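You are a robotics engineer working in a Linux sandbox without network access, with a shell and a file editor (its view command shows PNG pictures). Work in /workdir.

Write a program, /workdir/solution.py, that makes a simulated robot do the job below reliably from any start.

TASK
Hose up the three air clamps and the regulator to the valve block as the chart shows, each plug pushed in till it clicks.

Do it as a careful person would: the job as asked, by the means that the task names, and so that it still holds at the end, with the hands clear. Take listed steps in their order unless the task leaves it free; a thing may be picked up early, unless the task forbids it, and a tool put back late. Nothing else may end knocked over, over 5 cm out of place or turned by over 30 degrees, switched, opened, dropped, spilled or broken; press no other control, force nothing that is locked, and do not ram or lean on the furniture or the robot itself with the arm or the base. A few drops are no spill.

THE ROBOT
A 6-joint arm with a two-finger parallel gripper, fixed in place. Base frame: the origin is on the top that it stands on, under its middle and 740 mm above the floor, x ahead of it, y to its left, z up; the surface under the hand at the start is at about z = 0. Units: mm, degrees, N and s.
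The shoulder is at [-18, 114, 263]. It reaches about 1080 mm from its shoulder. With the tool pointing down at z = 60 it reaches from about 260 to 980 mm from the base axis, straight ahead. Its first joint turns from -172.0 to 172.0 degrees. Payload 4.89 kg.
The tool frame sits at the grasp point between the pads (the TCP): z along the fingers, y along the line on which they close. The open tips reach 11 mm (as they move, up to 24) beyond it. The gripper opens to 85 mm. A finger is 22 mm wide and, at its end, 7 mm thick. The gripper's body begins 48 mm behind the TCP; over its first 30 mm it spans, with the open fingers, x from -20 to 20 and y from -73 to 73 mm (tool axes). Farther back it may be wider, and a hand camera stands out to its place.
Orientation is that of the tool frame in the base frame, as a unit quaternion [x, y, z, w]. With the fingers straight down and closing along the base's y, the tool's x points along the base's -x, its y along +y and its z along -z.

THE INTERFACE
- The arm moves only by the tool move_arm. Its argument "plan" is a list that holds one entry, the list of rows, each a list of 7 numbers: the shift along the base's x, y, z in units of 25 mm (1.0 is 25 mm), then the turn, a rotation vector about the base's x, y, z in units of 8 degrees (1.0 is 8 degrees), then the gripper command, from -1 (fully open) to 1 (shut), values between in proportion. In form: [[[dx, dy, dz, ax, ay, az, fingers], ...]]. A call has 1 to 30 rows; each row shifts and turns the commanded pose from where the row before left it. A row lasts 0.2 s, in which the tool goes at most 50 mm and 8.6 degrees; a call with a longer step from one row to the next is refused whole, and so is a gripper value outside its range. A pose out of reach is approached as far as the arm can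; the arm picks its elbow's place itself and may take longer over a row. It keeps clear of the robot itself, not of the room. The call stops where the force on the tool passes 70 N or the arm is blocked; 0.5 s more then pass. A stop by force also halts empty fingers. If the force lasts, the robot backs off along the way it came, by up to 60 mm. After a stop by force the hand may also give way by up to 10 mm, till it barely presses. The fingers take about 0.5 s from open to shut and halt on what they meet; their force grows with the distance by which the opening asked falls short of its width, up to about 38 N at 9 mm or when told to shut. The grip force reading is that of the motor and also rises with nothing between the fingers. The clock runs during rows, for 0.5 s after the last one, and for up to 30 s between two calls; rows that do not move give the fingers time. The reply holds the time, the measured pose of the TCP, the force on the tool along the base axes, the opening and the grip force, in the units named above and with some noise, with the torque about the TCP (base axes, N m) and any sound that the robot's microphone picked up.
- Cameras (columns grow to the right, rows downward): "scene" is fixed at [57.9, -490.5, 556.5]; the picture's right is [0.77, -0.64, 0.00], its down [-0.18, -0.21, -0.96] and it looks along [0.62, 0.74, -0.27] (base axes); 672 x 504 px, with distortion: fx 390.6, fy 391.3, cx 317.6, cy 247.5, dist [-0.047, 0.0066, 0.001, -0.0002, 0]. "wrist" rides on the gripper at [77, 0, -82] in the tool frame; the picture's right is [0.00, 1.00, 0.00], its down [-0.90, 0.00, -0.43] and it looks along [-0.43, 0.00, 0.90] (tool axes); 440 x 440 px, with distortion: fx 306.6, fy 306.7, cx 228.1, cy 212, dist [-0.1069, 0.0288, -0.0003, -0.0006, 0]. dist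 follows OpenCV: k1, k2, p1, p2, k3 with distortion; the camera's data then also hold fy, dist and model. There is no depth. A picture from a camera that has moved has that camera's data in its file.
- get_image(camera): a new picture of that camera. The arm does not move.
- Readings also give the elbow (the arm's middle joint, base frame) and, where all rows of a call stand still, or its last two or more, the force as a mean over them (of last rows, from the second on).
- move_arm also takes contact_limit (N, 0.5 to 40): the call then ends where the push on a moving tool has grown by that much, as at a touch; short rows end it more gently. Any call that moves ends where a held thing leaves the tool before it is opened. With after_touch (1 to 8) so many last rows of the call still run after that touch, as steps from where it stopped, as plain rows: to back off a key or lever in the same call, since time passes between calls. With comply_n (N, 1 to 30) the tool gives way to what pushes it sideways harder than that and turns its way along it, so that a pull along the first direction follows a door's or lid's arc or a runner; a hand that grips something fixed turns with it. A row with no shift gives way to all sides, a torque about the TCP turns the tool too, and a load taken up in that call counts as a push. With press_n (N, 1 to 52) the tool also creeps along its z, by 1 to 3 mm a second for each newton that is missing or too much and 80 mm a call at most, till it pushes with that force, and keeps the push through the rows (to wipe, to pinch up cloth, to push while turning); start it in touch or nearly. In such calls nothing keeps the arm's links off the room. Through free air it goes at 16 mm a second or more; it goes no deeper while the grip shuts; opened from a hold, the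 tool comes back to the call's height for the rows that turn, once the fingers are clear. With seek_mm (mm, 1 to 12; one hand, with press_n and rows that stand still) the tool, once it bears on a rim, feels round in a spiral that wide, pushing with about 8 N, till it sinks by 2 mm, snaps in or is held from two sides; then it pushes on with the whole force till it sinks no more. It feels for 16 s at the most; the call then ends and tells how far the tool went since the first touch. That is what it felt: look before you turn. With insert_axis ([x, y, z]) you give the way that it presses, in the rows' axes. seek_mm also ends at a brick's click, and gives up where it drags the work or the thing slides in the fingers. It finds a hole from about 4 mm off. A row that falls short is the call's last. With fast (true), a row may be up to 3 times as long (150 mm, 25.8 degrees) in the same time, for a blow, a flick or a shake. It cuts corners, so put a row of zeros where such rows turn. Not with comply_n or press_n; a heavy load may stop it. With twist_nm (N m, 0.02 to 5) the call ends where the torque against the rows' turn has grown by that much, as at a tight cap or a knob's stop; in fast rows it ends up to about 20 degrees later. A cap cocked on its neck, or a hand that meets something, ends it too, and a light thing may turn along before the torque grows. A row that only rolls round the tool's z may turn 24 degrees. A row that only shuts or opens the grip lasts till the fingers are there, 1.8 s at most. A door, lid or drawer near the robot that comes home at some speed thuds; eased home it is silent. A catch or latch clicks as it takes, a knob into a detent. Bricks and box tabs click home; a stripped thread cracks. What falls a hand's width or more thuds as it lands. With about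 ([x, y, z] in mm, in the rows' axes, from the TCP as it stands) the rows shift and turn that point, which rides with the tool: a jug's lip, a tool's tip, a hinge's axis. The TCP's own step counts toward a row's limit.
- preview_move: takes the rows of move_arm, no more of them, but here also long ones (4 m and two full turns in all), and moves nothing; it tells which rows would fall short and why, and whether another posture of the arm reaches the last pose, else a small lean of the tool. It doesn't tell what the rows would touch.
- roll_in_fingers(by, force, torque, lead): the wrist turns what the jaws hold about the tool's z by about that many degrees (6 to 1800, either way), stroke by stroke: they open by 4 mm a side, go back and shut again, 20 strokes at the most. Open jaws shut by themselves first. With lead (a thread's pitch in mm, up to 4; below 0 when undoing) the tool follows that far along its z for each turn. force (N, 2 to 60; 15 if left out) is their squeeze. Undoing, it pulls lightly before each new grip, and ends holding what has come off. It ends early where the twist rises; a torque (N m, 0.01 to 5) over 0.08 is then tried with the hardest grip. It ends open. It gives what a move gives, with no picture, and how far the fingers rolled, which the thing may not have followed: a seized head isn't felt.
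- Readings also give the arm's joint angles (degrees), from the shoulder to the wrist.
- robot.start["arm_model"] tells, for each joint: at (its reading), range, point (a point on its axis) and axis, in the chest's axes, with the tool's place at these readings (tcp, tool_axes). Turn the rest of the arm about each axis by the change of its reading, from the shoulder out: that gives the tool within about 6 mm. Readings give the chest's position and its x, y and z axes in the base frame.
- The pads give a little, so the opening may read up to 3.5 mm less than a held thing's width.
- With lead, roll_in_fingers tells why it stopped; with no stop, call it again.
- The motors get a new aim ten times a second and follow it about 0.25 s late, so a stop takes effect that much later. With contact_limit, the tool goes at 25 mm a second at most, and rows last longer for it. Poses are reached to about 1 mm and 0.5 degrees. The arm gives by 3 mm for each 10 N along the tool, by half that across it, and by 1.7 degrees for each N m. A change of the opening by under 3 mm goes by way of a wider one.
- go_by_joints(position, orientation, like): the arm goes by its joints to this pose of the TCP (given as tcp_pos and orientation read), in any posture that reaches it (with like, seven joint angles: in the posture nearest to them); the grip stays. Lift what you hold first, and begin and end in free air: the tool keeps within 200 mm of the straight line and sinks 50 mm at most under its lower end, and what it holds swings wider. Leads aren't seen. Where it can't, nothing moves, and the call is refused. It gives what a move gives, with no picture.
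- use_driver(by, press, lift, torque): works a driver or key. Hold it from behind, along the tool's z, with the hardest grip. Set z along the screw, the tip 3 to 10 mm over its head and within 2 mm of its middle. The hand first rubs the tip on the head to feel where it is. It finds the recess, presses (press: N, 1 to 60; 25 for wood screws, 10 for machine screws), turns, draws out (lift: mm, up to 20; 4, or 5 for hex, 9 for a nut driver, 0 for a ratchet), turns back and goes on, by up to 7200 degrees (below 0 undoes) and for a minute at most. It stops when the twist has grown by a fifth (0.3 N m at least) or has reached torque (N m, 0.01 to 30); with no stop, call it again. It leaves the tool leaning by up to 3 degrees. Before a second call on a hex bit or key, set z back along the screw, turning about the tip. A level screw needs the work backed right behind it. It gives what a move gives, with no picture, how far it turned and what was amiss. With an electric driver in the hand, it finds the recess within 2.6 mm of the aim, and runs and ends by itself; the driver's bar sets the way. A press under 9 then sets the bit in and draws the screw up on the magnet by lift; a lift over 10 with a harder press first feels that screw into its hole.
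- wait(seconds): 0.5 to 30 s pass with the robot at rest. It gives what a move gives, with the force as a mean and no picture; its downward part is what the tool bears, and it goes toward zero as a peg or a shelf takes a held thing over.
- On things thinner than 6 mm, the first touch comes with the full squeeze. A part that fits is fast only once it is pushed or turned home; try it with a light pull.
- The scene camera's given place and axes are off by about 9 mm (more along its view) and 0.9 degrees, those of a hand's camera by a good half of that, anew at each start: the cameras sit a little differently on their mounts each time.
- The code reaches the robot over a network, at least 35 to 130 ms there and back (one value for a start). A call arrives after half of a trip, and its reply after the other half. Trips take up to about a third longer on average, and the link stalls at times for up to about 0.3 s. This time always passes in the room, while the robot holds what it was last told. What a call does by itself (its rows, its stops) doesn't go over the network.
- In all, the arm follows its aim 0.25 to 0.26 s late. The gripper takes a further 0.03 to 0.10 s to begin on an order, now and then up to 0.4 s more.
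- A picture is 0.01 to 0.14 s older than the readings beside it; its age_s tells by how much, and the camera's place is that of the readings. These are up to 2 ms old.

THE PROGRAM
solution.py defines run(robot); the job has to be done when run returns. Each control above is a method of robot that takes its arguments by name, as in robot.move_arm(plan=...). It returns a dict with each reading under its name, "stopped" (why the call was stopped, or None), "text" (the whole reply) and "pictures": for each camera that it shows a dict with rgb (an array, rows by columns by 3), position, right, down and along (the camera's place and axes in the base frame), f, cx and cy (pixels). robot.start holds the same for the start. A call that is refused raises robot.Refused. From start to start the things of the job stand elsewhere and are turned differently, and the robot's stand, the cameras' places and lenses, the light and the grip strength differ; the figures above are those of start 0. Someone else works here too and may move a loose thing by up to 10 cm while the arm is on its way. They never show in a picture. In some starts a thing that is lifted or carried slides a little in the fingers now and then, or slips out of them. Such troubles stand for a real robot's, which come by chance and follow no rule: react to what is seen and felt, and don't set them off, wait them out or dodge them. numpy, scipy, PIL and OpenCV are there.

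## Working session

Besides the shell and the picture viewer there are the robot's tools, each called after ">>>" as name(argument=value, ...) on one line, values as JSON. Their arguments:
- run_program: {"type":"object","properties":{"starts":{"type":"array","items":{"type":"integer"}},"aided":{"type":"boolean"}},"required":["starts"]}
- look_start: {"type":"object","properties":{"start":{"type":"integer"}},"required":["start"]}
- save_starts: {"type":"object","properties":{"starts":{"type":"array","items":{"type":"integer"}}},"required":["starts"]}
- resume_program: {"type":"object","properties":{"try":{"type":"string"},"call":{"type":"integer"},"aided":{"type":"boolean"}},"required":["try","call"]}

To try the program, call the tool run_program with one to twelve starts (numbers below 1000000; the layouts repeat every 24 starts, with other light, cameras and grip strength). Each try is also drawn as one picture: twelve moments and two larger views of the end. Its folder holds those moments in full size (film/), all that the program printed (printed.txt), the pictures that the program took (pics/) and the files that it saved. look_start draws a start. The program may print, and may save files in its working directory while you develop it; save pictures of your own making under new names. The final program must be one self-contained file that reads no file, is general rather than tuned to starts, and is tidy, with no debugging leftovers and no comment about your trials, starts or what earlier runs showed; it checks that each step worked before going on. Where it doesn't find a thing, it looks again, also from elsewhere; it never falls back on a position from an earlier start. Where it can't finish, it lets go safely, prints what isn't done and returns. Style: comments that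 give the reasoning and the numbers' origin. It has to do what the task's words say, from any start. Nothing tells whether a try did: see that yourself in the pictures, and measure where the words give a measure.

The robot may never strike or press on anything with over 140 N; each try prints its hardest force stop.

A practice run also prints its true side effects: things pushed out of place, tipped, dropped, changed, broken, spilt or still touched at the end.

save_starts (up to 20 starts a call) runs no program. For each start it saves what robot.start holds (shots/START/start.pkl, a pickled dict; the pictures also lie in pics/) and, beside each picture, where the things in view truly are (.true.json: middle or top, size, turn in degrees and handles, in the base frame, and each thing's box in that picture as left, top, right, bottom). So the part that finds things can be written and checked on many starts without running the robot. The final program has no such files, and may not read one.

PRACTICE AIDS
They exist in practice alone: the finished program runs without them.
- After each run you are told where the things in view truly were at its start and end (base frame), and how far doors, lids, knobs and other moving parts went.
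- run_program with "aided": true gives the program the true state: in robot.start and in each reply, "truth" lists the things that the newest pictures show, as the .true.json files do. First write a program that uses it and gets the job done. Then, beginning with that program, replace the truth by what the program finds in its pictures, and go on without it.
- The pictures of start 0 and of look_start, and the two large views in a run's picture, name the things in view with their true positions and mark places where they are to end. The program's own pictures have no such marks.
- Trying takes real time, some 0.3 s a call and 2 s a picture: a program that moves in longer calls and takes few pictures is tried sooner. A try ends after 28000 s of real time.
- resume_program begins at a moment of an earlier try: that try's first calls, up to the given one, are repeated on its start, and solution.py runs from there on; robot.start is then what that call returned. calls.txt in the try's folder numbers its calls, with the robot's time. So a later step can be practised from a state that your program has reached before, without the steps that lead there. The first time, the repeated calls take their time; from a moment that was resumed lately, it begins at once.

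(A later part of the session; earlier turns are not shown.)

```bash
cd /workdir/dev; sed -n 252,435p p_job.py
```

```text
        """Take the held plug up past the hanging hoses, and out from under the plugged ones."""
        way_out = grasp.way_out
        if any(abs(PORT_U[port] - grasp.plug.at(20)[0]) < 35 for port in self.plugged):
            way_out = way_out - [0, max(0, grasp.plug.at(STEM_TIP)[1] + way_out[1] + 42)]
        return self.arm.go(*(grasp.pose(self.floor + height, way_out) for height in (SKIM + 4, CARRY)), step=5, contact_limit=PULL_LIMIT)

    def resting_places(self, errand, survey, by_tube=False, draped=False):
        """Places, headings and costs for a plug that is to lie in the open, and to go to its port
        from there without twisting its hose or hooking it round another."""
        plug, hose, side = errand.plug, errand.hose, np.sign(errand.port - errand.other())
        places = plug.place + patch(range(-240, 241, 8), range(-120, 121, 8))
        places = places[(places[:, 1] < -45) & (places[:, 1] > -200) & (places[:, 0] > -260)]
        costs = np.linalg.norm(places - plug.place, axis=1) / 100 + np.maximum(places[:, 0] - 420, 0) / 15
        if hose is None:
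            # The plugged leg runs straight back for 235 mm; the free one swings round its end.
            leg = places - (PORT_U[errand.other()], -235)
            angles = np.degrees(np.arctan2(-leg[:, 0], leg[:, 1]))
            costs += abs(np.linalg.norm(leg, axis=1) - 215) / 8 + abs(leg[:, 0] - 165 * side) / 25
        else:
            bend = plug.at(-215) if hose.course is None else hose.bend()
            leg = places - bend
            angles = 0.6 * np.degrees(np.arctan2(-leg[:, 0], leg[:, 1]))
            # If the other plug is out of sight, this one goes far enough from the bend to draw it along.
            short = (290 if hose.course is None else 200) - np.linalg.norm(leg, axis=1)
            costs += np.maximum(places[:, 1] + 80, 0) / 30 + np.maximum(short, 0) / (15 if hose.course is None else 30)
            # Laid across a neighbour, the leg would link the two.
            costs += 5 * survey.levels[0].read(survey.others(hose), places[:, None] - leg[:, None] * np.linspace(0.1, 0.7, 20)[:, None]).mean(1)
            for partner in hose.plugs:
                if partner is not plug and (not by_tube or hose.upper is plug):
                    apart = side * leg @ flat(bearing(partner.place - bend) - 180)
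                    # A U that is spread round a neighbour's plugs sweeps them along later.
                    costs += np.maximum(50 - apart, 0) / 6 + np.maximum(apart - 70, 0) / 10 * (errand.span in self.core)
            if errand.span not in self.core and errand.port != self.inner(errand.span):
                costs += np.maximum(175 - side * (places[:, 0] - PORT_U[errand.other()]), 0) / 8
        for span in self.overhead(errand.span):
            depths = depth_under(span, places)
            free = span[0] < errand.port < span[1] and errand.span in self.core
            if span in self.done() and depth_under(span, plug.place) > 35 * (not free) and (free or not by_tube) and not draped:
                costs += np.maximum(20 - depths, 0) / 5
            else:
                costs += np.maximum(depths + 35, 0) / 5 + np.maximum(depths + 15, 0) / 2
        if errand.span not in self.core:
            costs += 100 * ((places[:, 0] - self.centre) * (PORT_U[list(errand.span)].mean() - self.centre) < 0)
        # Where it was laid before, it turned out to be no better off.
        costs += sum(5 * np.exp(-(np.linalg.norm(places - place, axis=1) / 35) ** 2) for port, place in self.laid if port == errand.port)
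        # The plug has left its own place, so that one does not count as taken.
        around = spread_out(places, angles, patch(range(-25, 36, 5), range(-30, 31, 5)))
        taken = survey.levels[0].read(survey.levels[0].any, around) * (np.linalg.norm(around - plug.place, axis=2) > 17)
        return places, angles, costs + 20 * taken.mean(1)

    def lay_down(self, errand, grasp, survey):
        """Take the held plug to the best place that the hand gets to, and leave it there."""
        arm, plug = self.arm, grasp.plug
        by_tube = grasp.part == "tube"
        places, angles, costs = self.resting_places(errand, survey, by_tube, grasp.raised and survey.draped(errand.plug))
        # The tube between the fingers and the plug springs straight.
        offset = (grasp.forward, 0) if by_tube else [(grasp.place - plug.place) @ flat(plug.angle - side) for side in (0, 90)]
        for k in np.argsort(costs)[:300]:
            spot, angle = spread_out(places[k], angles[k], np.array([offset]))[0], angles[k] + (grasp.angle - plug.angle) * (not by_tube)
            low, high = (grasp.pose(self.floor + height, place=spot, angle=angle) for height in (1.5, CARRY))
            if room(self.rail, self.plugged, low, 24) > 3 and arm.reaches(low, high, bent=15):
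                break
        else:
            return self.let_go(grasp)
        self.laid.append((errand.port, places[k]))
        way = [(low[0] + self.corner()[2] * UP, low[1])]
        depth = max([depth_under(span, plug.place) for span in self.done()], default=-np.inf)
        if by_tube and depth > -15:
            # Lengthwise the plug slides out from under the hanging hoses; sideways it would take them along.
            way.insert(0, (arm.aim[0] - min(depth + 50, 90) * heading(self.rail.yaw + grasp.angle), arm.aim[1]))
        print('  lay', places[k].round(), round(angles[k]), round(costs[k], 1))  #DEV
        if not arm.go(*way, step=5, contact_limit=5):
            self.slacken()
        self.let_go(grasp)

    def berths(self, span, hose, survey):
        """How the U could lie after a swing round its plugs, as turns, pulls and costs; the first is how
        it lies now. The plugs follow a pull on the tube, whereas a push only buckles it."""
        bench, pivot = survey.levels[0], hose.place()
        turns, pulls = np.array([(0, 0), *product(wrap(np.arange(-60, 61, 5) - hose.axis), (0, 30, 60, 100))]).T
        axes = wrap(hose.axis + turns)
        shape = (hose.course - pivot) @ np.c_[flat(hose.axis), flat(hose.axis - 90)]
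        courses = spread_out(pivot - pulls[:, None] * flat(axes), axes, shape)
        costs = bench.read(survey.others(hose), courses).sum(1) / 4 + abs(axes) / 12 + pulls / 30
        costs += abs(courses[..., 0].mean(1) - self.lane(span)) / 40 + np.maximum(BENCH_EDGE - 30 - courses[..., 1].min(1), 0) / 20
        for each in self.overhead(span):
            costs += np.maximum(depth_under(each, courses) + 15, 0).mean(1) / (3 if each in self.done() else 10)
        return turns, pulls, costs

    def swing(self, span, hose, survey, gain=-3.0):
        """Pinch a leg of the hose and swing the whole U, low enough to pass under the hanging hoses,
        to a berth that is better by at least `gain`. False if there is none, or no leg is to be had."""
        # Every swing brings a hose that is linked with another nearer to the edge, so four is the most.
        if hose.course is None or self.swung.count(span) >= 4:
            return False
        arm, pivot, shares = self.arm, hose.place(), np.linspace(0, 1, 6)
        turns, pulls, costs = self.berths(span, hose, survey)
        choices = [k for k in np.argsort(costs) if costs[k] < costs[0] - gain and (abs(turns[k]) > 12 or pulls[k])][:12]

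        def way(grasp):
            lever = np.array([[(grasp.place - pivot) @ flat(hose.axis - side) for side in (0, 90)]])
            for k in choices:
                axes = hose.axis + shares * turns[k]
                places = spread_out(pivot - pulls[k] * shares[:, None] * flat(axes), axes, lever)[:, 0]
                # The fingers themselves have to go round behind the hanging hoses.
                for place, each in product(places[1:], self.done()):
                    while depth_under(each, place) > -25:
                        place[1] -= 5
                poses = [grasp.pose(self.floor + SKIM + grasp.raised, place=place, angle=grasp.angle + share * turns[k]) for place, share in zip(places, shares)]
                if abs(wrap(grasp.angle) + turns[k]) < 150 and arm.reaches(*poses, bent=15):
                    self.last = round(axes[-1]), pulls[k], round(costs[0], 1), round(costs[k], 1)  #DEV
                    return poses[1:]
            return None

        if not choices:
            return False
        # The further from the plugs it is held, the better the U follows the hand.
        pinches = [replace(each, cost=each.cost + abs(160 + each.forward) / 15) for plug in hose.plugs for each in survey.pinches(plug)
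                   if all(depth_under(done, each.place) < -12 for done in self.done())]
        # The wrist does not turn to every heading, but the fingers are the same either way round.
        pinches += [replace(each, cost=each.cost + 4, place=each.place + FINGER_WIDTH * flat(each.angle), angle=each.angle + 180) for each in pinches if each.lean < 20]
        grasp = best_grasp(arm, self.plugged, pinches, self.spoilt, hanging(survey.levels[0]), way)
        if not grasp or grasp.cost > 20:
            print('  no swing', grasp)  #DEV
            return False
        poses = way(grasp)
        print('  swing', round(hose.axis), *self.last)  #DEV
        self.swung.append(span)
        if self.pick(grasp):
            if not arm.go(*poses, step=5, contact_limit=5):
                self.slacken()
            self.let_go(grasp)
        return True

    def let_go(self, grasp):
        """Set down what is held right where it is."""
        lowest = 1.5 + np.clip(grasp.height - grasp.raised, 0, 10)
        self.arm.shift((lowest - self.corner()[2]) * UP, step=4, contact_limit=8)
        self.arm.fingers(self.arm.reply["opening"] + 9)

    # Plugging in

    def port_pose(self, port, lean, roll, gap, lift=0.0):
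        """Pose that holds a plug level with the port, its tip `gap` from the face."""
        rail, u = self.rail, PORT_U[port]
        turn = hand(rail.yaw, lean)
        axis = self.floor + PORT_HEIGHT + lift
        corner = rail.at(u, -gap - STEM_TIP + grip_offset(lean), axis - AXIS_HEIGHT + 0.8)
        return turned((corner - turn.apply(FINGER_CORNER), turn), rail.at(u, 0, axis), roll * rail.n)

    def port_roll(self, port, lean):
        """The least roll about the plug with which the arm gets to the port, or None."""
        for roll in (0, -5, -10, -15, -20, -25, -30, 10, 20):
            poses = [self.port_pose(port, lean, roll, gap, lift) for gap, lift in [(8, 0), (-15, 0), (12, 25)]]
            if self.arm.reaches(*poses[:2]) and self.arm.reaches(poses[2], bent=18) and room(self.rail, self.plugged - {port}, poses[1], 24) > -1:
                return roll
        return None

    def push(self, *poses, **options):
        """Press along the port's axis. True if the plug clicked."""
        heard = len(self.arm.sounds)
        self.arm.go(*poses, insert_axis=[float(x) for x in self.rail.n], **options)
        return any("snap" in sound for sound in self.arm.sounds[heard:])

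    def press_home(self, port, regrips=(0, 6)):
        """For a stem that is in its port but has not clicked: rock it in, then with a new grip further back."""
        arm, rail = self.arm, self.rail
        for regrip in regrips:
            if regrip:
                arm.relax(rail.n)
                arm.fingers(24)
                arm.shift(-regrip * rail.n, step=3, rest=1)
                arm.fingers(0, 4)
            here = arm.aim
            rocking = [turned(here, rail.port(port), 2.5 * way) for way in (UP, rail.u, -UP, -rail.u)]
            if self.push(*rocking, here, step=2, rest=8, press_n=30):
                return True
        return False

    def insert(self, grasp, port):
        """Carry the held plug to the port and push it home. False if it did not click."""
        arm, rail = self.arm, self.rail
        roll = self.port_roll(port, grasp.lean)
        above, before = (self.port_pose(port, grasp.lean, roll, gap, lift) for gap, lift in [(12, 25), (8, 0)])
```

```bash
cd /workdir/dev; cat p_grasp.py p_survey.py
```

```text
from p_see import *  #DEV

# The edge of the shut fingertips that is lowest when the hand leans (tool frame), and their size.
FINGER_CORNER = np.array([-11.0, 0.0, 23.7])
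FINGER_WIDTH, FINGER_THICKNESS = 22.0, 7.0
WEDGE_OPENINGS = (11, 17, 23)  # from just over a plug's top flat (8.5) to clear of its corners (17)
HOVER, SKIM = 70.0, 20.0  # heights of that edge: over the hanging hoses (54), over lying plugs (17)


def gripper_hull(opening):
    """Points all over the fingers, their linkage, the body and the camera (tool frame)."""
    points = []
    for back in np.arange(0, 140, 6.0):
        # Outline from the data sheet and the hand camera's view of the fingers.
        stations = [0, 20, 38, 50, 72, 95, 110, 140]
        outer = np.interp(back, stations, np.r_[opening / 2 + np.array([7, 9, 18, 32]), 55 + opening / 5, 66, 45, 40])
        half = np.interp(back, stations, [11, 11, 12, 14, 18, 20, 38, 38])
        for y in np.linspace(opening / 2 * (back < 50), outer, int(outer / 7) + 1):
            points += [(x, side * y, FINGER_CORNER[2] - back) for x in (-half, 0, half) for side in (-1, 1)]
    return np.vstack([points, CAMERA_AT + np.array(list(product((-15, 15), (-20, 0, 20), (-15, 15))))])


def room(rail, plugged, pose, opening):
    """Least distance (mm) from the gripper to the rail and to the plugs that are in it."""
    u, n, z = rail.local(pose[0] + pose[1].apply(gripper_hull(opening))).T
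    # Front and top of the base plate, the blocks, the valves and the clamps, from their pictures.
    gaps = [np.maximum(front - n, z - top).min() for front, top in [(-10, 8), (0, 90), (5, 130), (20, 220)]]
    for port in plugged:
        # The first 10 mm of tube behind the ferrule hardly give either.
        gaps.append(np.hypot(np.hypot(u - PORT_U[port], z - PORT_HEIGHT), np.minimum(n + 38, 0)).min() - HEX_HALF_WIDTH)
    return min(gaps)


@dataclass
class Grasp:
    """A way to take a plug. The fingers' lowest edge comes down at `place`, the hand heads along
    `angle`. Offsets from there: at `entry` it passes the hanging hoses, at `back` it starts its
    last descent (getting there shut), and at `way_out` it takes the plug up past them."""

    rail: Rail
    plug: Plug
    part: str  # "body", "stem" or "tube"; the last two only serve to lay it elsewhere
    cost: float
    place: np.ndarray
    angle: float
    lean: float
    opening: float
    forward: float = 0.0  # along the plug and its tube, from where it is held for plugging in
    tight: bool = False  # the fingers first have to wedge a neighbour aside
    raised: float = 0.0  # of what is gripped, over where it would lie on the bench
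    roll: float = 0.0
    entry: np.ndarray = field(default_factory=lambda: np.zeros(2))
    back: np.ndarray = field(default_factory=lambda: np.zeros(2))
    way_out: np.ndarray = field(default_factory=lambda: np.zeros(2))
    final: bool = False  # good enough to plug in with
    height: float = 0.0  # of the lowest edge over the bench when the fingers shut

    def pose(self, height, offset=0.0, place=None, angle=None):
        place, angle = self.place if place is None else place, self.angle if angle is None else angle
        turn = Rotation.from_rotvec(self.roll * heading(self.rail.yaw + angle), degrees=True) * hand(self.rail.yaw + angle, self.lean)
        lower_finger = (self.opening / 2 + FINGER_THICKNESS) * np.sin(np.radians(abs(self.roll)))
        return self.rail.at(*(place + offset), height + lower_finger) - turn.apply(FINGER_CORNER), turn

    def likeness(self, other):
        """1 for the same grasp of the same plug, a half for one of the same kind, else 0."""
        if np.linalg.norm(self.plug.place - other.plug.place) > 20 or (self.part, self.tight) != (other.part, other.tight):
            return 0
        return 1 if abs(self.forward - other.forward) < 15 * (self.part == "tube") + 3 and abs(wrap(self.angle - other.angle)) < 8 else 0.5

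    def __repr__(self):  #DEV
        return f"[{self.part}{'!' * self.tight} a{(self.place-self.plug.place)@flat(self.plug.angle):.0f} l{self.lean} y{self.angle-self.plug.angle:.0f} r{self.roll} o{self.opening:.0f}{' z%d' % self.raised if self.raised else ''}{' slant' * int(self.back.any())} e{self.entry.round()}{'' if np.allclose(self.entry, self.way_out) else ' x' + str(self.way_out.round())} c{self.cost:.1f}]"  #DEV


def grip_offset(lean):
    """Where the fingers' lowest edge goes along a plug, so that their front edge stays 4 mm behind
    the body's front and cannot meet the port before the plug clicks."""
    return HEX_HALF_LENGTH - 4 - FINGER_WIDTH * np.cos(np.radians(lean))


def footprint(along, lean, across):
    """What a finger covers within 13 mm of the bench, where it would meet a plug or a tube on a tube."""
    slope = np.tan(np.radians(max(lean, 1)))
    return patch(np.linspace(along - 13 * slope - 1, along + min(FINGER_WIDTH * np.cos(np.radians(lean)), 13 / slope) + 1, 9), across)


def fit_fingers(bench, taken, centre, angle, along, lean, half):
    """Place, opening and play of fingers that stand round something `half` wide at `centre` and
    clear of what is `taken`, or None."""
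    across, free = np.arange(half + 2.5, half + 15, 0.5), []
    for side in (-1, 1):
        hit = bench.read(taken, spread_out(centre, angle, footprint(along, lean, side * across))).reshape(-1, len(across)).max(0) > 0.45
        free.append((across[hit.argmax()] if hit.any() else across[-1]) - FINGER_THICKNESS - 1)
    if min(free) < half + 1:
        return None
    return centre + along * flat(angle) + (free[1] - free[0]) / 2 * flat(angle - 90), sum(free), min(free) - half


def handles(rail, bench, plug):
    """The grasps for which the fingers fit round the plug."""
    lying = cv2.blur(bench.lying, (3, 3))
    for lean, forward in product((45, 35, 25, 10, 0, -15), (0, -6, 7, 14)):
        along, cost = grip_offset(max(lean, 25)) + forward, abs(lean - 45) / 12 + abs(forward) / 10
        blocked = bench.read(lying, spread_out(plug.place, plug.angle, footprint(along, lean, (-17, -14, -11, 11, 14, 17)))).mean()
        yield Grasp(rail, plug, "body", cost + 4 + 25 * blocked, plug.at(along), plug.angle, lean, WEDGE_OPENINGS[-1], forward, True)
        for skew in (0, -10, 10, -20, 20, -30, 30):
            half = HEX_HALF_WIDTH * np.cos(np.radians(skew)) + HEX_HALF_LENGTH * abs(np.sin(np.radians(skew)))
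            fit = fit_fingers(bench, lying, plug.place, plug.angle + skew, along, lean, half)
            if fit:
                yield Grasp(rail, plug, "body", cost + (skew / 12) ** 2 + (6.5 - fit[2]) / 3, fit[0], plug.angle + skew, lean, fit[1], forward)
    fit = fit_fingers(bench, lying, plug.place, plug.angle, HEX_HALF_LENGTH + 2, 0, TUBE_RADIUS)
    if fit:
        yield Grasp(rail, plug, "stem", 9 + (6.5 - fit[2]) / 3, fit[0], plug.angle, 0, fit[1])


def depth_under(span, places):
    """How far (mm) places on the bench lie inside the V in which a hose hangs between two ports.
    Seen from above, its legs turn inwards 55 mm from the face and meet at 205 mm."""
    left, right = PORT_U[list(span)]
    u, n = np.moveaxis(np.asarray(places, float), -1, 0)
    return (right - left) / 2 * np.minimum((n + 205) / 150, 1) - abs(u - (left + right) / 2)


def hanging(bench, outward=0):
    """A test of how much hanging hose lies over an outline at given places and heading.
    With `outward` (1 or -1) the outline is also to be on that side of any hose near by."""
    aloft = cv2.blur(bench.first * (1 - cv2.dilate(bench.lying, np.ones((5, 5)))), (3, 3))
    if outward:
        aloft = cv2.dilate(aloft, np.ones((1, 46)), anchor=(0 if outward > 0 else 45, 0))

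    def test(places, angle, outline):
        points = spread_out(places, np.full(len(places), angle), outline)
        return bench.read(aloft, bench.in_line(points, PORT_HEIGHT, bench.height)).max(-1) > 0.4

    return test


def fingertips(grasp, opening):
    half = opening / 2 + FINGER_THICKNESS + 1.5
    return patch(np.linspace(-4, FINGER_WIDTH * np.cos(np.radians(grasp.lean)) + 5, 9), np.linspace(-half, half, 13))


def find_way_out(grasp, in_the_way):
    """The nearest offset at which the held plug rises clear of the hanging hoses and to which the
    fingers get without pushing one along. A hose that it lifted would be dragged to the port."""
    steps = patch(range(-60, 21, 4), range(-60, 61, 4))
    steps = steps[np.argsort(np.linalg.norm(steps, axis=1))]
    steps = steps[~in_the_way(grasp.plug.place + grasp.entry + steps, grasp.plug.angle, patch(range(-9, 34, 3), range(-9, 10, 3)))]
    for share in (1, 0.75, 0.5, 0.25):
        if len(steps):
            steps = steps[~in_the_way(grasp.place + grasp.entry + share * steps, grasp.angle, fingertips(grasp, 0))]
    return grasp.entry + (steps[0] if len(steps) else 0)


def find_way_in(grasp, plugged, in_the_way):
    """The grasp with a way down to it that meets neither the rail nor a hanging hose, or None."""
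    def clear(heights, offset, opening):
        return all(room(grasp.rail, plugged, grasp.pose(grasp.raised + height, offset), opening) > 0.5 for height in heights)

    if not clear((1, 10, SKIM), 0, grasp.opening):
        # Along their own length the fingers get in under the plugs that are in the rail.
        back = -SKIM * np.tan(np.radians(grasp.lean)) * flat(grasp.angle)
        if grasp.tight or not all(clear([1 + share * SKIM], share * back, grasp.opening) for share in (0, 0.5, 1)):
            return None
        grasp = replace(grasp, back=back, entry=back, cost=grasp.cost + 1)
    upwards = np.arange(SKIM, HOVER + 1 - grasp.raised, 10)
    over = grasp.raised > 20 or not in_the_way((grasp.place + grasp.back)[None], grasp.angle, fingertips(grasp, grasp.opening))[0]
    if over and clear(upwards, grasp.back, grasp.opening):
        return grasp
    offsets = patch(range(-40, 21, 4), range(-56, 57, 4))
    offsets = spread_out(grasp.back, grasp.angle, offsets[np.argsort(np.linalg.norm(offsets, axis=1))][1:])
    for offset in offsets[~in_the_way(grasp.place + offsets, grasp.angle, fingertips(grasp, 0))][:60]:
        if clear(upwards, offset, 0):
            return replace(grasp, entry=offset, cost=grasp.cost + 1 + np.linalg.norm(offset - grasp.back) / 20)
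    return None


def best_grasp(arm, plugged, grasps, spoilt, in_the_way, serves=lambda grasp: True):
    """The cheapest of the grasps that serve and can be carried out, or None. Those like earlier ones that
    came to nothing (`spoilt`) cost more."""
    best = None
    for grasp in grasps:
        grasp.cost += 4 * (not grasp.final) + 4 * sum(grasp.likeness(other) for other in spoilt)
    for grasp in sorted(grasps, key=lambda each: each.cost):
        if best and grasp.cost >= best.cost:
            break
        if room(grasp.rail, plugged, grasp.pose(grasp.raised + 1), grasp.opening) > 0.5 and arm.reaches(grasp.pose(grasp.raised), grasp.pose(HOVER), bent=15):
            grasp = find_way_in(grasp, plugged, in_the_way)
            if grasp and not (best and best.cost < grasp.cost) and serves(grasp):
                best = grasp
    return best


def plan_grasp(arm, plugged, bench, plug, leans, spoilt, keep_out, outward, draped):
    """The best grasp of the plug itself, or None. `leans` are those with which its port can be
    reached, `keep_out` the spans that it had better not be lifted from, since its hose would then
    hook round theirs. If its tube is `draped` over other hoses, only its nose is on the bench."""
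    raised, grasps = max(plug.height - AXIS_HEIGHT, 7 * draped), []
    for grasp, roll in product(list(handles(bench.rail, bench, plug)), (0, -6, -12)):
        on_body = grasp.part == "body"
        if on_body or not roll:
            final = on_body and not (roll or grasp.forward) and raised <= 14 and grasp.lean in leans
            depth = max([depth_under(span, grasp.place) for span in keep_out], default=0)
            grasps.append(replace(grasp, raised=raised, roll=roll, final=final, cost=grasp.cost - roll / 3 + np.clip(depth / 4, 0, 10)))
    depth = max([depth_under(span, plug.place) for span in keep_out], default=-np.inf)
    for side in [outward] * int(-30 < depth < 35) + [0]:
        in_the_way = hanging(bench, side)
        best = best_grasp(arm, plugged, [replace(grasp) for grasp in grasps], spoilt, in_the_way)
        if best:
            return replace(best, way_out=find_way_out(best, in_the_way))
    return None
from p_grasp import *  #DEV


@dataclass
class Hose:
    plugs: list  # those in sight, the left one of the plain U first
    axis: float  # the heading from its bend to its plugs
    course: np.ndarray = None
    upper: Plug = None  # where its legs cross, the plug of the one on top

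    def place(self):
        return np.mean([plug.place for plug in self.plugs], 0)

    def bend(self):
        return self.course[len(self.course) // 2]

    def __repr__(self):  #DEV
        return f"{self.plugs}{'' if not self.upper else 'X' + str(self.plugs.index(self.upper))}"  #DEV


class Survey:
    """The bench from high up: the loose plugs, how their tubes run and what is in the ports."""

    def __init__(self, rail, views):
        self.rail, self.views = rail, views
        self.single = Bench(rail, views[:1])
        # A plug that has come to rest on other hoses is only sharp at its own height.
        self.levels = [Bench(rail, views, height) for height in (AXIS_HEIGHT, 19, 31, PORT_HEIGHT)]
        self.found, self.traced = {}, {}
        self.tethers = []  # the ports that hold a hose whose other end is still loose

    def plugs(self, colour):
        """The loose plugs of this colour."""
        if colour not in self.found:
            taken = [self.single.in_line((u, -HEX_HALF_LENGTH - gap), PORT_HEIGHT, 0) for port, u in enumerate(PORT_U)
                     if PORT_COLOUR[port] == colour and (gap := self.gap(port)) is not None]
            self.found[colour] = []
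            # Higher up, bundles of hanging hose can pass for a plug, so more is asked there.
            plugs = [plug for level in self.levels for plug in level.plugs(colour)
                     if plug.height == AXIS_HEIGHT or plug.score > 0.72 + plug.height / 650]
            for plug in sorted(plugs, key=lambda plug: plug.height / 200 - plug.score):
                spot = self.single.in_line(plug.place, plug.height, 0)
                if all(np.linalg.norm(spot - other) > 15 for other in taken):
                    taken.append(spot)
                    self.found[colour].append(plug)
        return self.found[colour]

    def shows(self, port):
        return all(view.sees(self.rail.at(PORT_U[port], [-12, -45], PORT_HEIGHT), 6).all() for view in self.views)

    def gap(self, port):
        """How far the body of the plug in this port stands off the face (mm), or None if it is empty."""
        level, u = self.levels[-1], PORT_U[port]
        backs = np.arange(16, 50, 0.5)
        filled = level.read(level.tint[PORT_COLOUR[port]], spread_out((u, 0), 0, patch(-backs, (-6, -3, 3, 6)))).reshape(-1, 4).mean(1)
        if filled[:12].mean() < 0.7:
            return None
        # The body's far end is seen 2 mm early, as the blur eats into it.
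        return backs[np.argmax(filled < 0.4)] - 2 * HEX_HALF_LENGTH + 2

    def tube_costs(self, colour):
        """For each two ends (the loose plugs, then the tethers) the cost and course of a tube between them."""
        if colour not in self.traced:
            plugs = self.plugs(colour)
            ends = [(plug.at(TUBE_START), plug.height, plug.angle + 180) for plug in plugs]
            ends += [((PORT_U[port], -37), PORT_HEIGHT, 180) for port in self.tethers if PORT_COLOUR[port] == colour]
            starts = [self.single.in_line(place, height, AXIS_HEIGHT) for place, height, _ in ends]
            ways = [self.single.follow(colour, start, end[2]) for start, end in zip(starts, ends)]
            costs, courses = np.zeros((len(ends), len(ends))), {}
            for i, j in combinations(range(len(ends)), 2):
                # A loose hose springs back to its U, so its ends are seldom far apart.
                cost, courses[i, j] = join(ways[i], ways[j])
                costs[i, j] = costs[j, i] = cost + np.linalg.norm(starts[i] - starts[j]) / (40 if j >= len(plugs) else 25)
                courses[j, i] = courses[i, j][::-1]
            courses.update({(i, i): way_to(way, len(way) - 1, 0) for i, way in enumerate(ways)})
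            self.traced[colour] = costs, courses
        return self.traced[colour]

    def tube_height(self, colour, stretch, highest=32.0):
        """The height at which the other pictures agree best with the first on a stretch of tube."""
        rail, first = self.rail, self.views[0]
        points = (stretch[:, None] + patch((-4, -2, 0, 2, 4), (-4, -2, 0, 2, 4))).reshape(-1, 2)
        weights, points = self.single.read(self.single.tint[colour], points), rail.at(*points.T, AXIS_HEIGHT)
        heights = np.arange(0, highest)
        lifted = first.at + (points - first.at) * ((rail.local(first.at)[2] - heights) / (rail.local(first.at)[2] - AXIS_HEIGHT))[:, None, None]
        agreement = sum(view.sample(view.tints[colour], lifted) @ weights for view in self.views[1:])
        return heights[ndimage.gaussian_filter1d(agreement, 1.5).argmax()]

    def hose(self, plugs, course):
        """The hose with these plugs, which are given the sides that they have in a plain U."""
        legs = [course[:len(course) // 2], course[:len(course) // 2 - 1:-1]]
        axis = wrap(bearing(plugs[0].place + plugs[1].place - 2 * legs[0][-1]) - 90)
        right = flat(axis - 90)
        if (plugs[1].place - plugs[0].place) @ right < 0:
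            plugs, legs = plugs[::-1], legs[::-1]
        # Legs that only meet near the bend belong to a U that stands on edge there, which does no harm.
        gaps = np.linalg.norm(legs[0][:30, None] - legs[1][:30], axis=2)
        if gaps.min() > 6:
            return Hose(plugs, axis, course)
        meet = np.unravel_index(gaps.argmin(), gaps.shape)
        before, after = ([leg[max(k + lo, 0):max(k + hi, 1)] for leg, k in zip(legs, meet)] for lo, hi in [(-10, -3), (4, 11)])
        if (after[1].mean(0) - after[0].mean(0)) @ right > 0:  # the traces have swapped legs at the crossing
            after.reverse()
        heights = [sum(self.tube_height(plugs[0].colour, stretch) for stretch in leg) for leg in zip(before, after)]
        print('  crossed', plugs, *heights)  #DEV
        return Hose(plugs[::-1], axis, course, plugs[np.argmax(heights)])

    def hoses(self, colour):
        """The hoses of this colour that are loose at both ends."""
        plugs, (costs, courses) = self.plugs(colour), self.tube_costs(colour)
        pairs = cheapest_pairing(costs, list(range(len(costs))))[1]
        return ([self.hose([plugs[i], plugs[j]], courses[i, j]) for i, j in pairs if j < len(plugs)]
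                + [Hose([plug], plug.angle) for k, plug in enumerate(plugs) if k not in np.ravel(pairs)])

    def mate(self, port):
        """The loose plug at the other end of the hose that is in this port, and how much dearer the
        next best explanation of the picture is. None if no plug fits."""
        colour = PORT_COLOUR[port]
        plugs, costs = self.plugs(colour), self.tube_costs(colour)[0]
        own = len(plugs) + [tether for tether in self.tethers if PORT_COLOUR[tether] == colour].index(port)
        others = [k for k in range(len(costs)) if k != own]
        totals = [costs[own, k] + cheapest_pairing(costs, [i for i in others if i != k])[0] for k in range(len(plugs))]
        totals.append(60 + cheapest_pairing(costs, others)[0])
        best, second = np.argsort(totals + [np.inf])[:2]
        print('  mate', *[(p, round(t), round(c)) for p, t, c in zip(plugs, totals, costs[own]) if t < min(totals) + 40], round(totals[-1]))  #DEV
        return (plugs[best], (totals + [np.inf])[second] - totals[best]) if best < len(plugs) else (None, 0)

    def course(self, plug):
        """Places, 5 mm apart, along the tube behind a plug, at least as far as its bend."""
        own, (costs, courses) = self.plugs(plug.colour).index(plug), self.tube_costs(plug.colour)
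        pair = next((pair for pair in cheapest_pairing(costs, list(range(len(costs))))[1] if own in pair), (own, own))
        return courses[own, sum(pair) - own]

    def others(self, hose):
        """A map of where a tube would touch or cross any hose on the bench but this one."""
        bench, rest = self.levels[0], self.levels[0].any.copy()
        for plug in hose.plugs:
            cv2.polylines(rest, [np.int32(self.course(plug) - bench.corner)], False, 0, 18)
            cv2.circle(rest, np.int32(plug.place - bench.corner).tolist(), 24, 0, -1)
        rest = np.max([rest] + [bench.tint[colour] for colour in COLOURS if colour != hose.plugs[0].colour], 0)
        return cv2.dilate(np.float32(cv2.blur(rest, (3, 3)) > 0.6), cv2.getStructuringElement(cv2.MORPH_ELLIPSE, (13, 13)))

    def leg_heights(self, hose):
        """For each plug, how high its leg rises on the way to the bend."""
        return [max(self.tube_height(plug.colour, self.course(plug)[k:k + 10], 60.0) for k in (5, 15, 25)) for plug in hose.plugs]

    def draped(self, plug):
        """Whether the tube climbs from this plug over a hanging hose. On a heap it stays under 20 mm."""
        return self.tube_height(plug.colour, self.course(plug)[4:14], 60.0) > 24

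    def pinches(self, plug):
        """Grasps of the tube behind a plug. It may rise from the bench, so each stretch is taken at
        the height at which the pictures agree on it."""
        course, single = self.course(plug), self.single
        levels = [Bench(self.rail, self.views, height) for height in (6, 16, 26)]
        for k in range(4, 40, 2):
            angle = bearing(course[k - 4] - course[k + 1]) - 90
            trials = spread_out(course[k], angle, patch([0], np.arange(-4, 4.1, 0.5)))
            fills = single.read(single.tint[plug.colour], spread_out(trials, np.full(len(trials), angle), patch(range(-4, 21, 4), (-3, 0, 3)))).mean(1)
            height = self.tube_height(plug.colour, course[k - 4:k + 2], 60.0)
            # Only a stretch that is in plain sight will do, and one below the hoses that are in.
            if fills.max() < 0.65 or height > 34:
                continue
            spot = single.in_line(trials[fills.argmax()], AXIS_HEIGHT, height)
            level = min(levels, key=lambda each: abs(each.height - height))
            for lean in (10, 35):
                fit = fit_fingers(level, level.lying, spot, angle, 0, lean, TUBE_RADIUS + 2.5)
                if fit:
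                    cost = height / 8 + (6.5 - fit[2]) / 3
                    yield Grasp(self.rail, plug, "tube", cost, fit[0], angle, lean, fit[1], TUBE_START - 5 * k, raised=max(height - 12, 0))
```

```bash
cd /workdir/dev; python3 brief.py 031_start228 | cut -c1-250
```

```text
== 031_start228

#0 s421 hose [y(396,-148,-18), y(441,-164,-18)] 2; 
#1 s320 hose [b(293,-78,-37), b(328,-101,-34)] 2; 
#2 s-187 hose [r(-263,-86,-23), r(-220,-104,-22)] 1; 
#3 s-86 hose [b(-112,-102,-3), b(-150,-107,27)]X0 2; 
#4 s16 hose [y(-50,-82,-8), y(-8,-82,-5)] 2; #5 1A b(94,-59,-29); 
#8 s146 mate (b(147,-59,-35), 23, 6) 97; #9 ORANGE OPEN y(207,-120,52); #12 ORANGE CLOSE b(147,-60,-36); #15 1B y(217,-103,49); #18 3A b(320,-96,-55); 
#21 s290 mate (b(291,-62,-59|0.78), 13, 13) 80 pick b(291,-63,-63) [body a-6 l45 o30 z7 slant e[ -9. -27.] c9.5] h7.5 f6 w0.0 MISS move; 
#24 s230 mate (b(268,-27,-49), 16, 16) 80 options [body a4 l-15 y-10 r-6 o35 e[3. 3.] x[-1. -1.] c24.3] [tube a-195 l10 y17 r0.0 o22 e[2. 3.] x[0. 0.] c17.8] pick b(268,-27,-49) [tube a-195 l10 y17 r0.0 o22 e[2. 3.] x[0. 0.] c17.8] h0.8 f1 w5.1 move 
#26 s350 mate (b(252,-24,-46), 14, 14) 80 options [body a-5 l45 y30 r0 o42 slant e[ -4. -20.] c17.2] [tube a-192 l10 y27 r0.0 o26 e[10. 5.] x[0. 0.] c16.8] pick b(252,-24,-46) [tube a-192 l10 y27 r0.0 o26 e[10. 5.] x[0. 0.] c16.8] h0.6 f5 w5.1 move l
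#29 s290 mate (b(242,-24,-44), 11, 11) 80 options None [tube a-183 l10 y16 r0.0 o26 e[2. 4.] x[0. 0.] c16.3] pick b(242,-24,-44) [tube a-183 l10 y16 r0.0 o26 e[2. 4.] x[0. 0.] c16.3] h0.5 f3 w4.9 move lay [338. -80.] -46 7.8 stopped [ 127. -186. 20.]
#31 s230 mate (b(242,-24,-44), 11, 11) 80 options None [tube a-183 l10 y16 r0.0 o26 e[2. 4.] x[0. 0.] c16.6] pick b(242,-24,-44) [tube a-183 l10 y16 r0.0 o26 e[2. 4.] x[0. 0.] c16.6] h1.0 f2 w4.9 move lay [ 346. -144.] -61 8.3 stopped [ 125. -185. 20
#33 s350 mate (b(241,-24,-44), 11, 11) 80 options None [tube a-182 l10 y16 r0.0 o26 e[2. 4.] x[0. 0.] c16.7] pick b(241,-24,-44) [tube a-182 l10 y16 r0.0 o26 e[2. 4.] x[0. 0.] c16.7] h0.4 f1 w4.8 move lay [361. -48.] -44 10.0 stopped [ 125. -184. 19.
#36 s290 mate (b(239,-24,-44), 11, 11) 80 options None [tube a-182 l10 y17 r0.0 o26 z1 e[2. 4.] x[0. 0.] c16.8] pick b(239,-24,-44) [tube a-182 l10 y17 r0.0 o26 z1 e[2. 4.] x[0. 0.] c16.8] h4.6 f3 w5.4 move lay [ 303. -120.] -47 11.0 stopped [ 126. -
#38 s230 mate (b(244,-24,-44), 11, 11) 80 options None [tube a-183 l10 y14 r0.0 o26 z1 e[-3. 2.] x[0. 0.] c17.0] pick b(244,-24,-44) [tube a-183 l10 y14 r0.0 o26 z1 e[-3. 2.] x[0. 0.] c17.0] h2.2 f1 w4.9 move lay [ 388. -144.] -66 11.1 stopped [ 124.
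#40 s350 mate (b(244,-24,-44), 11, 11) 80 options None [tube a-183 l10 y14 r0.0 o26 e[2. 3.] x[0. 0.] c16.9] pick b(244,-24,-44) [tube a-183 l10 y14 r0.0 o26 e[2. 3.] x[0. 0.] c16.9] h0.9 f1 w4.9 move lay [396. -88.] -56 12.1 stopped [ 123. -184. 19.
#54 s-86 hose [b(-112,-102,-4), b(-150,-106,27)]X0 1 pick b(-112,-102,-4) [body a-6 l45 o30 c4.0] h1.0 f1 w17.2 move lay [-192. -150.] 21 1.6; #56 2A b(-142,-120,22); #59 GREEN CLOSE b(-72,-140,67); 
#62 s-187 hose [r(-263,-86,-24), r(-220,-105,-23)] 1 pick r(-220,-104,-20) [body a-6 l45 o30 c0.0] h0.7 f0 w17.9 P r0 False| True; #66 REGULATOR OUT r(-162,-94,52); 
#69 s360; 
#70 s150 reseat 4 1.5 True ['snap', 'snap'] 13; 
#71 s150; 
#72 s-80; 
#73 s290 mate (b(260,-24,-46), 13, 13) 80 options None [tube a-196 l10 y18 r0.0 o26 e[4. 7.] x[0. 0.] c16.2] pick b(260,-24,-46) [tube a-196 l10 y18 r0.0 o26 e[4. 7.] x[0. 0.] c16.2] h1.0 f0 w5.4 move lay [ 420. -144.] -69 13.1 stopped [ 123. -186. 2
#75 s230 mate (b(239,-24,-46), 11, 11) 80 options None [tube a-182 l10 y19 r0.0 o26 e[2. 4.] x[0. 0.] c16.6] pick b(239,-24,-46) [tube a-182 l10 y19 r0.0 o26 e[2. 4.] x[0. 0.] c16.6] h1.2 f1 w4.7 move lay [ 399. -144.] -67 18.4 stopped [ 121. -184. 2
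#77 s350 mate (b(246,-24,-45), 13, 13) 80 options None [tube a-183 l10 y13 r0.0 o26 e[2. 3.] x[0. 0.] c16.9] pick b(246,-24,-45) [tube a-183 l10 y13 r0.0 o26 e[2. 3.] x[0. 0.] c16.9] h0.3 f1 w4.9 move lay [430. -96.] -61 18.3 stopped [ 121. -184. 19.
#79 s290 mate (b(252,-24,-46), 13, 13) 80 options None [tube a-193 l10 y27 r0.0 o26 e[6. 6.] x[0. 0.] c16.7] pick b(252,-24,-46) [tube a-193 l10 y27 r0.0 o26 e[6. 6.] x[0. 0.] c16.7] h0.7 f2 w5.0 move lay [ 444. -144.] -71 21.1 stopped [ 125. -186. 1
#81 s230 mate (b(252,-24,-46), 11, 11) 80 options None [tube a-193 l10 y21 r0.0 o26 e[5. 2.] x[0. 0.] c16.7] pick b(252,-24,-46) [tube a-193 l10 y21 r0.0 o26 e[5. 2.] x[0. 0.] c16.7] h0.2 f2 w5.2 move lay [444. -72.] -58 23.7 stopped [ 124. -185. 19.
#83 s350 mate (b(253,-24,-46), 12, 12) 80 options None [tube a-194 l10 y22 r0.0 o26 e[7. 6.] x[0. 0.] c16.7] pick b(253,-24,-46) [tube a-194 l10 y22 r0.0 o26 e[7. 6.] x[0. 0.] c16.7] h0.6 f1 w5.1 move lay [ 381. -144.] -66 22.7 stopped [ 124. -186. 1
#85 s290 mate (b(254,-24,-47), 12, 12) 80 options None [tube a-193 l10 y17 r0.0 o26 e[4. 7.] x[0. 0.] c16.8] pick b(254,-24,-47) [tube a-193 l10 y17 r0.0 o26 e[4. 7.] x[0. 0.] c16.8] h0.8 f0 w4.8 move lay [ 422. -104.] -62 25.5 stopped [ 120. -185. 1
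#87 s230 mate (b(246,-24,-46), 12, 12) 80 options None [tube a-183 l35 y14 r0.0 o26 e[-3. 2.] x[0. 0.] c16.9] pick b(246,-24,-46) [tube a-183 l35 y14 r0.0 o26 e[-3. 2.] x[0. 0.] c16.9] h0.2 f1 w4.7 move lay [ 262. -144.] -42 25.5 stopped [ 123. -178.
#89 s350 mate (b(248,-24,-46), 13, 13) 80 options None [tube a-192 l10 y24 r0.0 o26 e[10. 4.] x[0. 0.] c17.3] pick b(248,-24,-46) [tube a-192 l10 y24 r0.0 o26 e[10. 4.] x[0. 0.] c17.3] h1.1 f3 w5.0 move lay [ 472. -144.] -73 26.1 stopped [ 125. -187.
#91 s360; 
#92 s150; 
#93 s-80 reseat 4 1.5 True ['snap', 'snap'] 13; 
#94 s-80; 
#95 s290 mate (b(255,-24,-47), 12, 12) 80 options None [tube a-194 l10 y21 r0.0 o26 e[3. 7.] x[0. 0.] c16.4] pick b(255,-24,-47) [tube a-194 l10 y21 r0.0 o26 e[3. 7.] x[0. 0.] c16.4] h0.1 f1 w5.3 move lay [455. -48.] -56 27.3 stopped [ 122. -185. 18.
#97 s230 mate (b(254,-24,-46), 12, 12) 80 options None [tube a-193 l10 y20 r0.0 o26 e[2. 4.] x[0. 0.] c16.6] pick b(254,-24,-46) [tube a-193 l10 y20 r0.0 o26 e[2. 4.] x[0. 0.] c16.6] h0.2 f1 w5.0 move lay [ 422. -144.] -69 29.2 stopped [ 124. -186. 1
#99 s350 mate (b(258,-24,-48), 12, 12) 80 options None [tube a-194 l10 y21 r0.0 o26 e[ 9. -0.] x[0. 0.] c16.7] pick b(258,-24,-48) [tube a-194 l10 y21 r0.0 o26 e[ 9. -0.] x[0. 0.] c16.7] h0.8 f1 w5.0 move lay [ 378. -144.] -65 28.6 stopped [ 121. -18
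#101 s290 mate (b(255,-24,-46), 11, 11) 80 options None [tube a-194 l10 y21 r0.0 o26 e[5. 2.] x[0. 0.] c16.7] pick b(255,-24,-46) [tube a-194 l10 y21 r0.0 o26 e[5. 2.] x[0. 0.] c16.7] h0.2 f1 w4.9 move lay [ 479. -104.] -66 29.7 stopped [ 123. -185. 
#104 s230 mate (b(257,-24,-45), 11, 11) 80 options None [tube a-195 l10 y17 r0.0 o26 e[2. 4.] x[0. 0.] c16.5] pick b(257,-24,-45) [tube a-195 l10 y17 r0.0 o26 e[2. 4.] x[0. 0.] c16.5] h1.0 f1 w5.3 move lay [ 265. -144.] -43 31.8 stopped [ 123. -186. 
#106 s350 mate (b(258,-24,-46), 11, 11) 80 options None [tube a-194 l10 y16 r0.0 o26 e[5. 1.] x[0. 0.] c16.7] pick b(258,-24,-46) [tube a-194 l10 y16 r0.0 o26 e[5. 1.] x[0. 0.] c16.7] h0.4 f1 w4.7 move lay [426. -72.] -56 32.3 stopped [ 123. -185. 19
#108 s290 mate (b(256,-24,-46), 12, 12) 80 options None [tube a-194 l10 y17 r0.0 o26 e[2. 4.] x[0. 0.] c16.5] pick b(256,-24,-46) [tube a-194 l10 y17 r0.0 o26 e[2. 4.] x[0. 0.] c16.5] h0.8 f1 w4.6 move lay [ 488. -144.] -73 32.9 stopped [ 122. -185. 
#110 s230 mate (b(256,-23,-45), 12, 12) 80 options None [tube a-194 l10 y16 r0.0 o26 e[2. 3.] x[0. 0.] c16.6] pick b(256,-23,-45) [tube a-194 l10 y16 r0.0 o26 e[2. 3.] x[0. 0.] c16.6] h0.4 f1 w4.6 move lay [480. -47.] -58 33.8 stopped [ 122. -185. 18
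#112 s350 mate (b(256,-24,-46), 12, 12) 80 options None [tube a-194 l10 y17 r0.0 o26 e[5. 2.] x[0. 0.] c16.6] pick b(256,-24,-46) [tube a-194 l10 y17 r0.0 o26 e[5. 2.] x[0. 0.] c16.6] h1.0 f0 w5.1 move lay [ 376. -144.] -65 33.5 stopped [ 122. -185. 
#114 s360 reseat 10 2.0 True ['snap', 'snap'] 13; 
#115 s360 reseat 7 1.5 True ['snap', 'snap'] 13; 
#116 s360; 
#117 s150; 
#118 s-80 Not done: 3A to WHITE CLOSE RESULT 13 2472.4 [] ; 
```

```bash
cd /workdir/dev; cat tops.py; python3 tops.py 031_start228 18,21,24,29,42,112
```

```text
from ev import *
# usage: RUN i,i,i RUN i,i ... : chosen events side by side
ims=[]; A=sys.argv[1:]
while A:
    run,idx=A[:2]; A=A[2:]; l=events(run)
    for i in map(int,idx.split(',')):
        e=l['ev'][i]; v=e[1][0] if isinstance(e[1],list) else e[1]
        im=np.clip(v.rgb*(100/np.median(v.rgb))**0.7,0,255).astype(np.uint8)
        im=cv2.resize(im[20:330,65:375],(340,340),interpolation=cv2.INTER_CUBIC) if e[0]=='top' else cv2.resize(im,(340,340),interpolation=cv2.INTER_AREA)
        cv2.putText(im,f'{run[9:]}:{i} {e[0]}',(5,333),0,0.5,(255,255,255),1); ims.append(im)
grid(ims,min(5,len(ims)),'/workdir/dev/m1.png')
```

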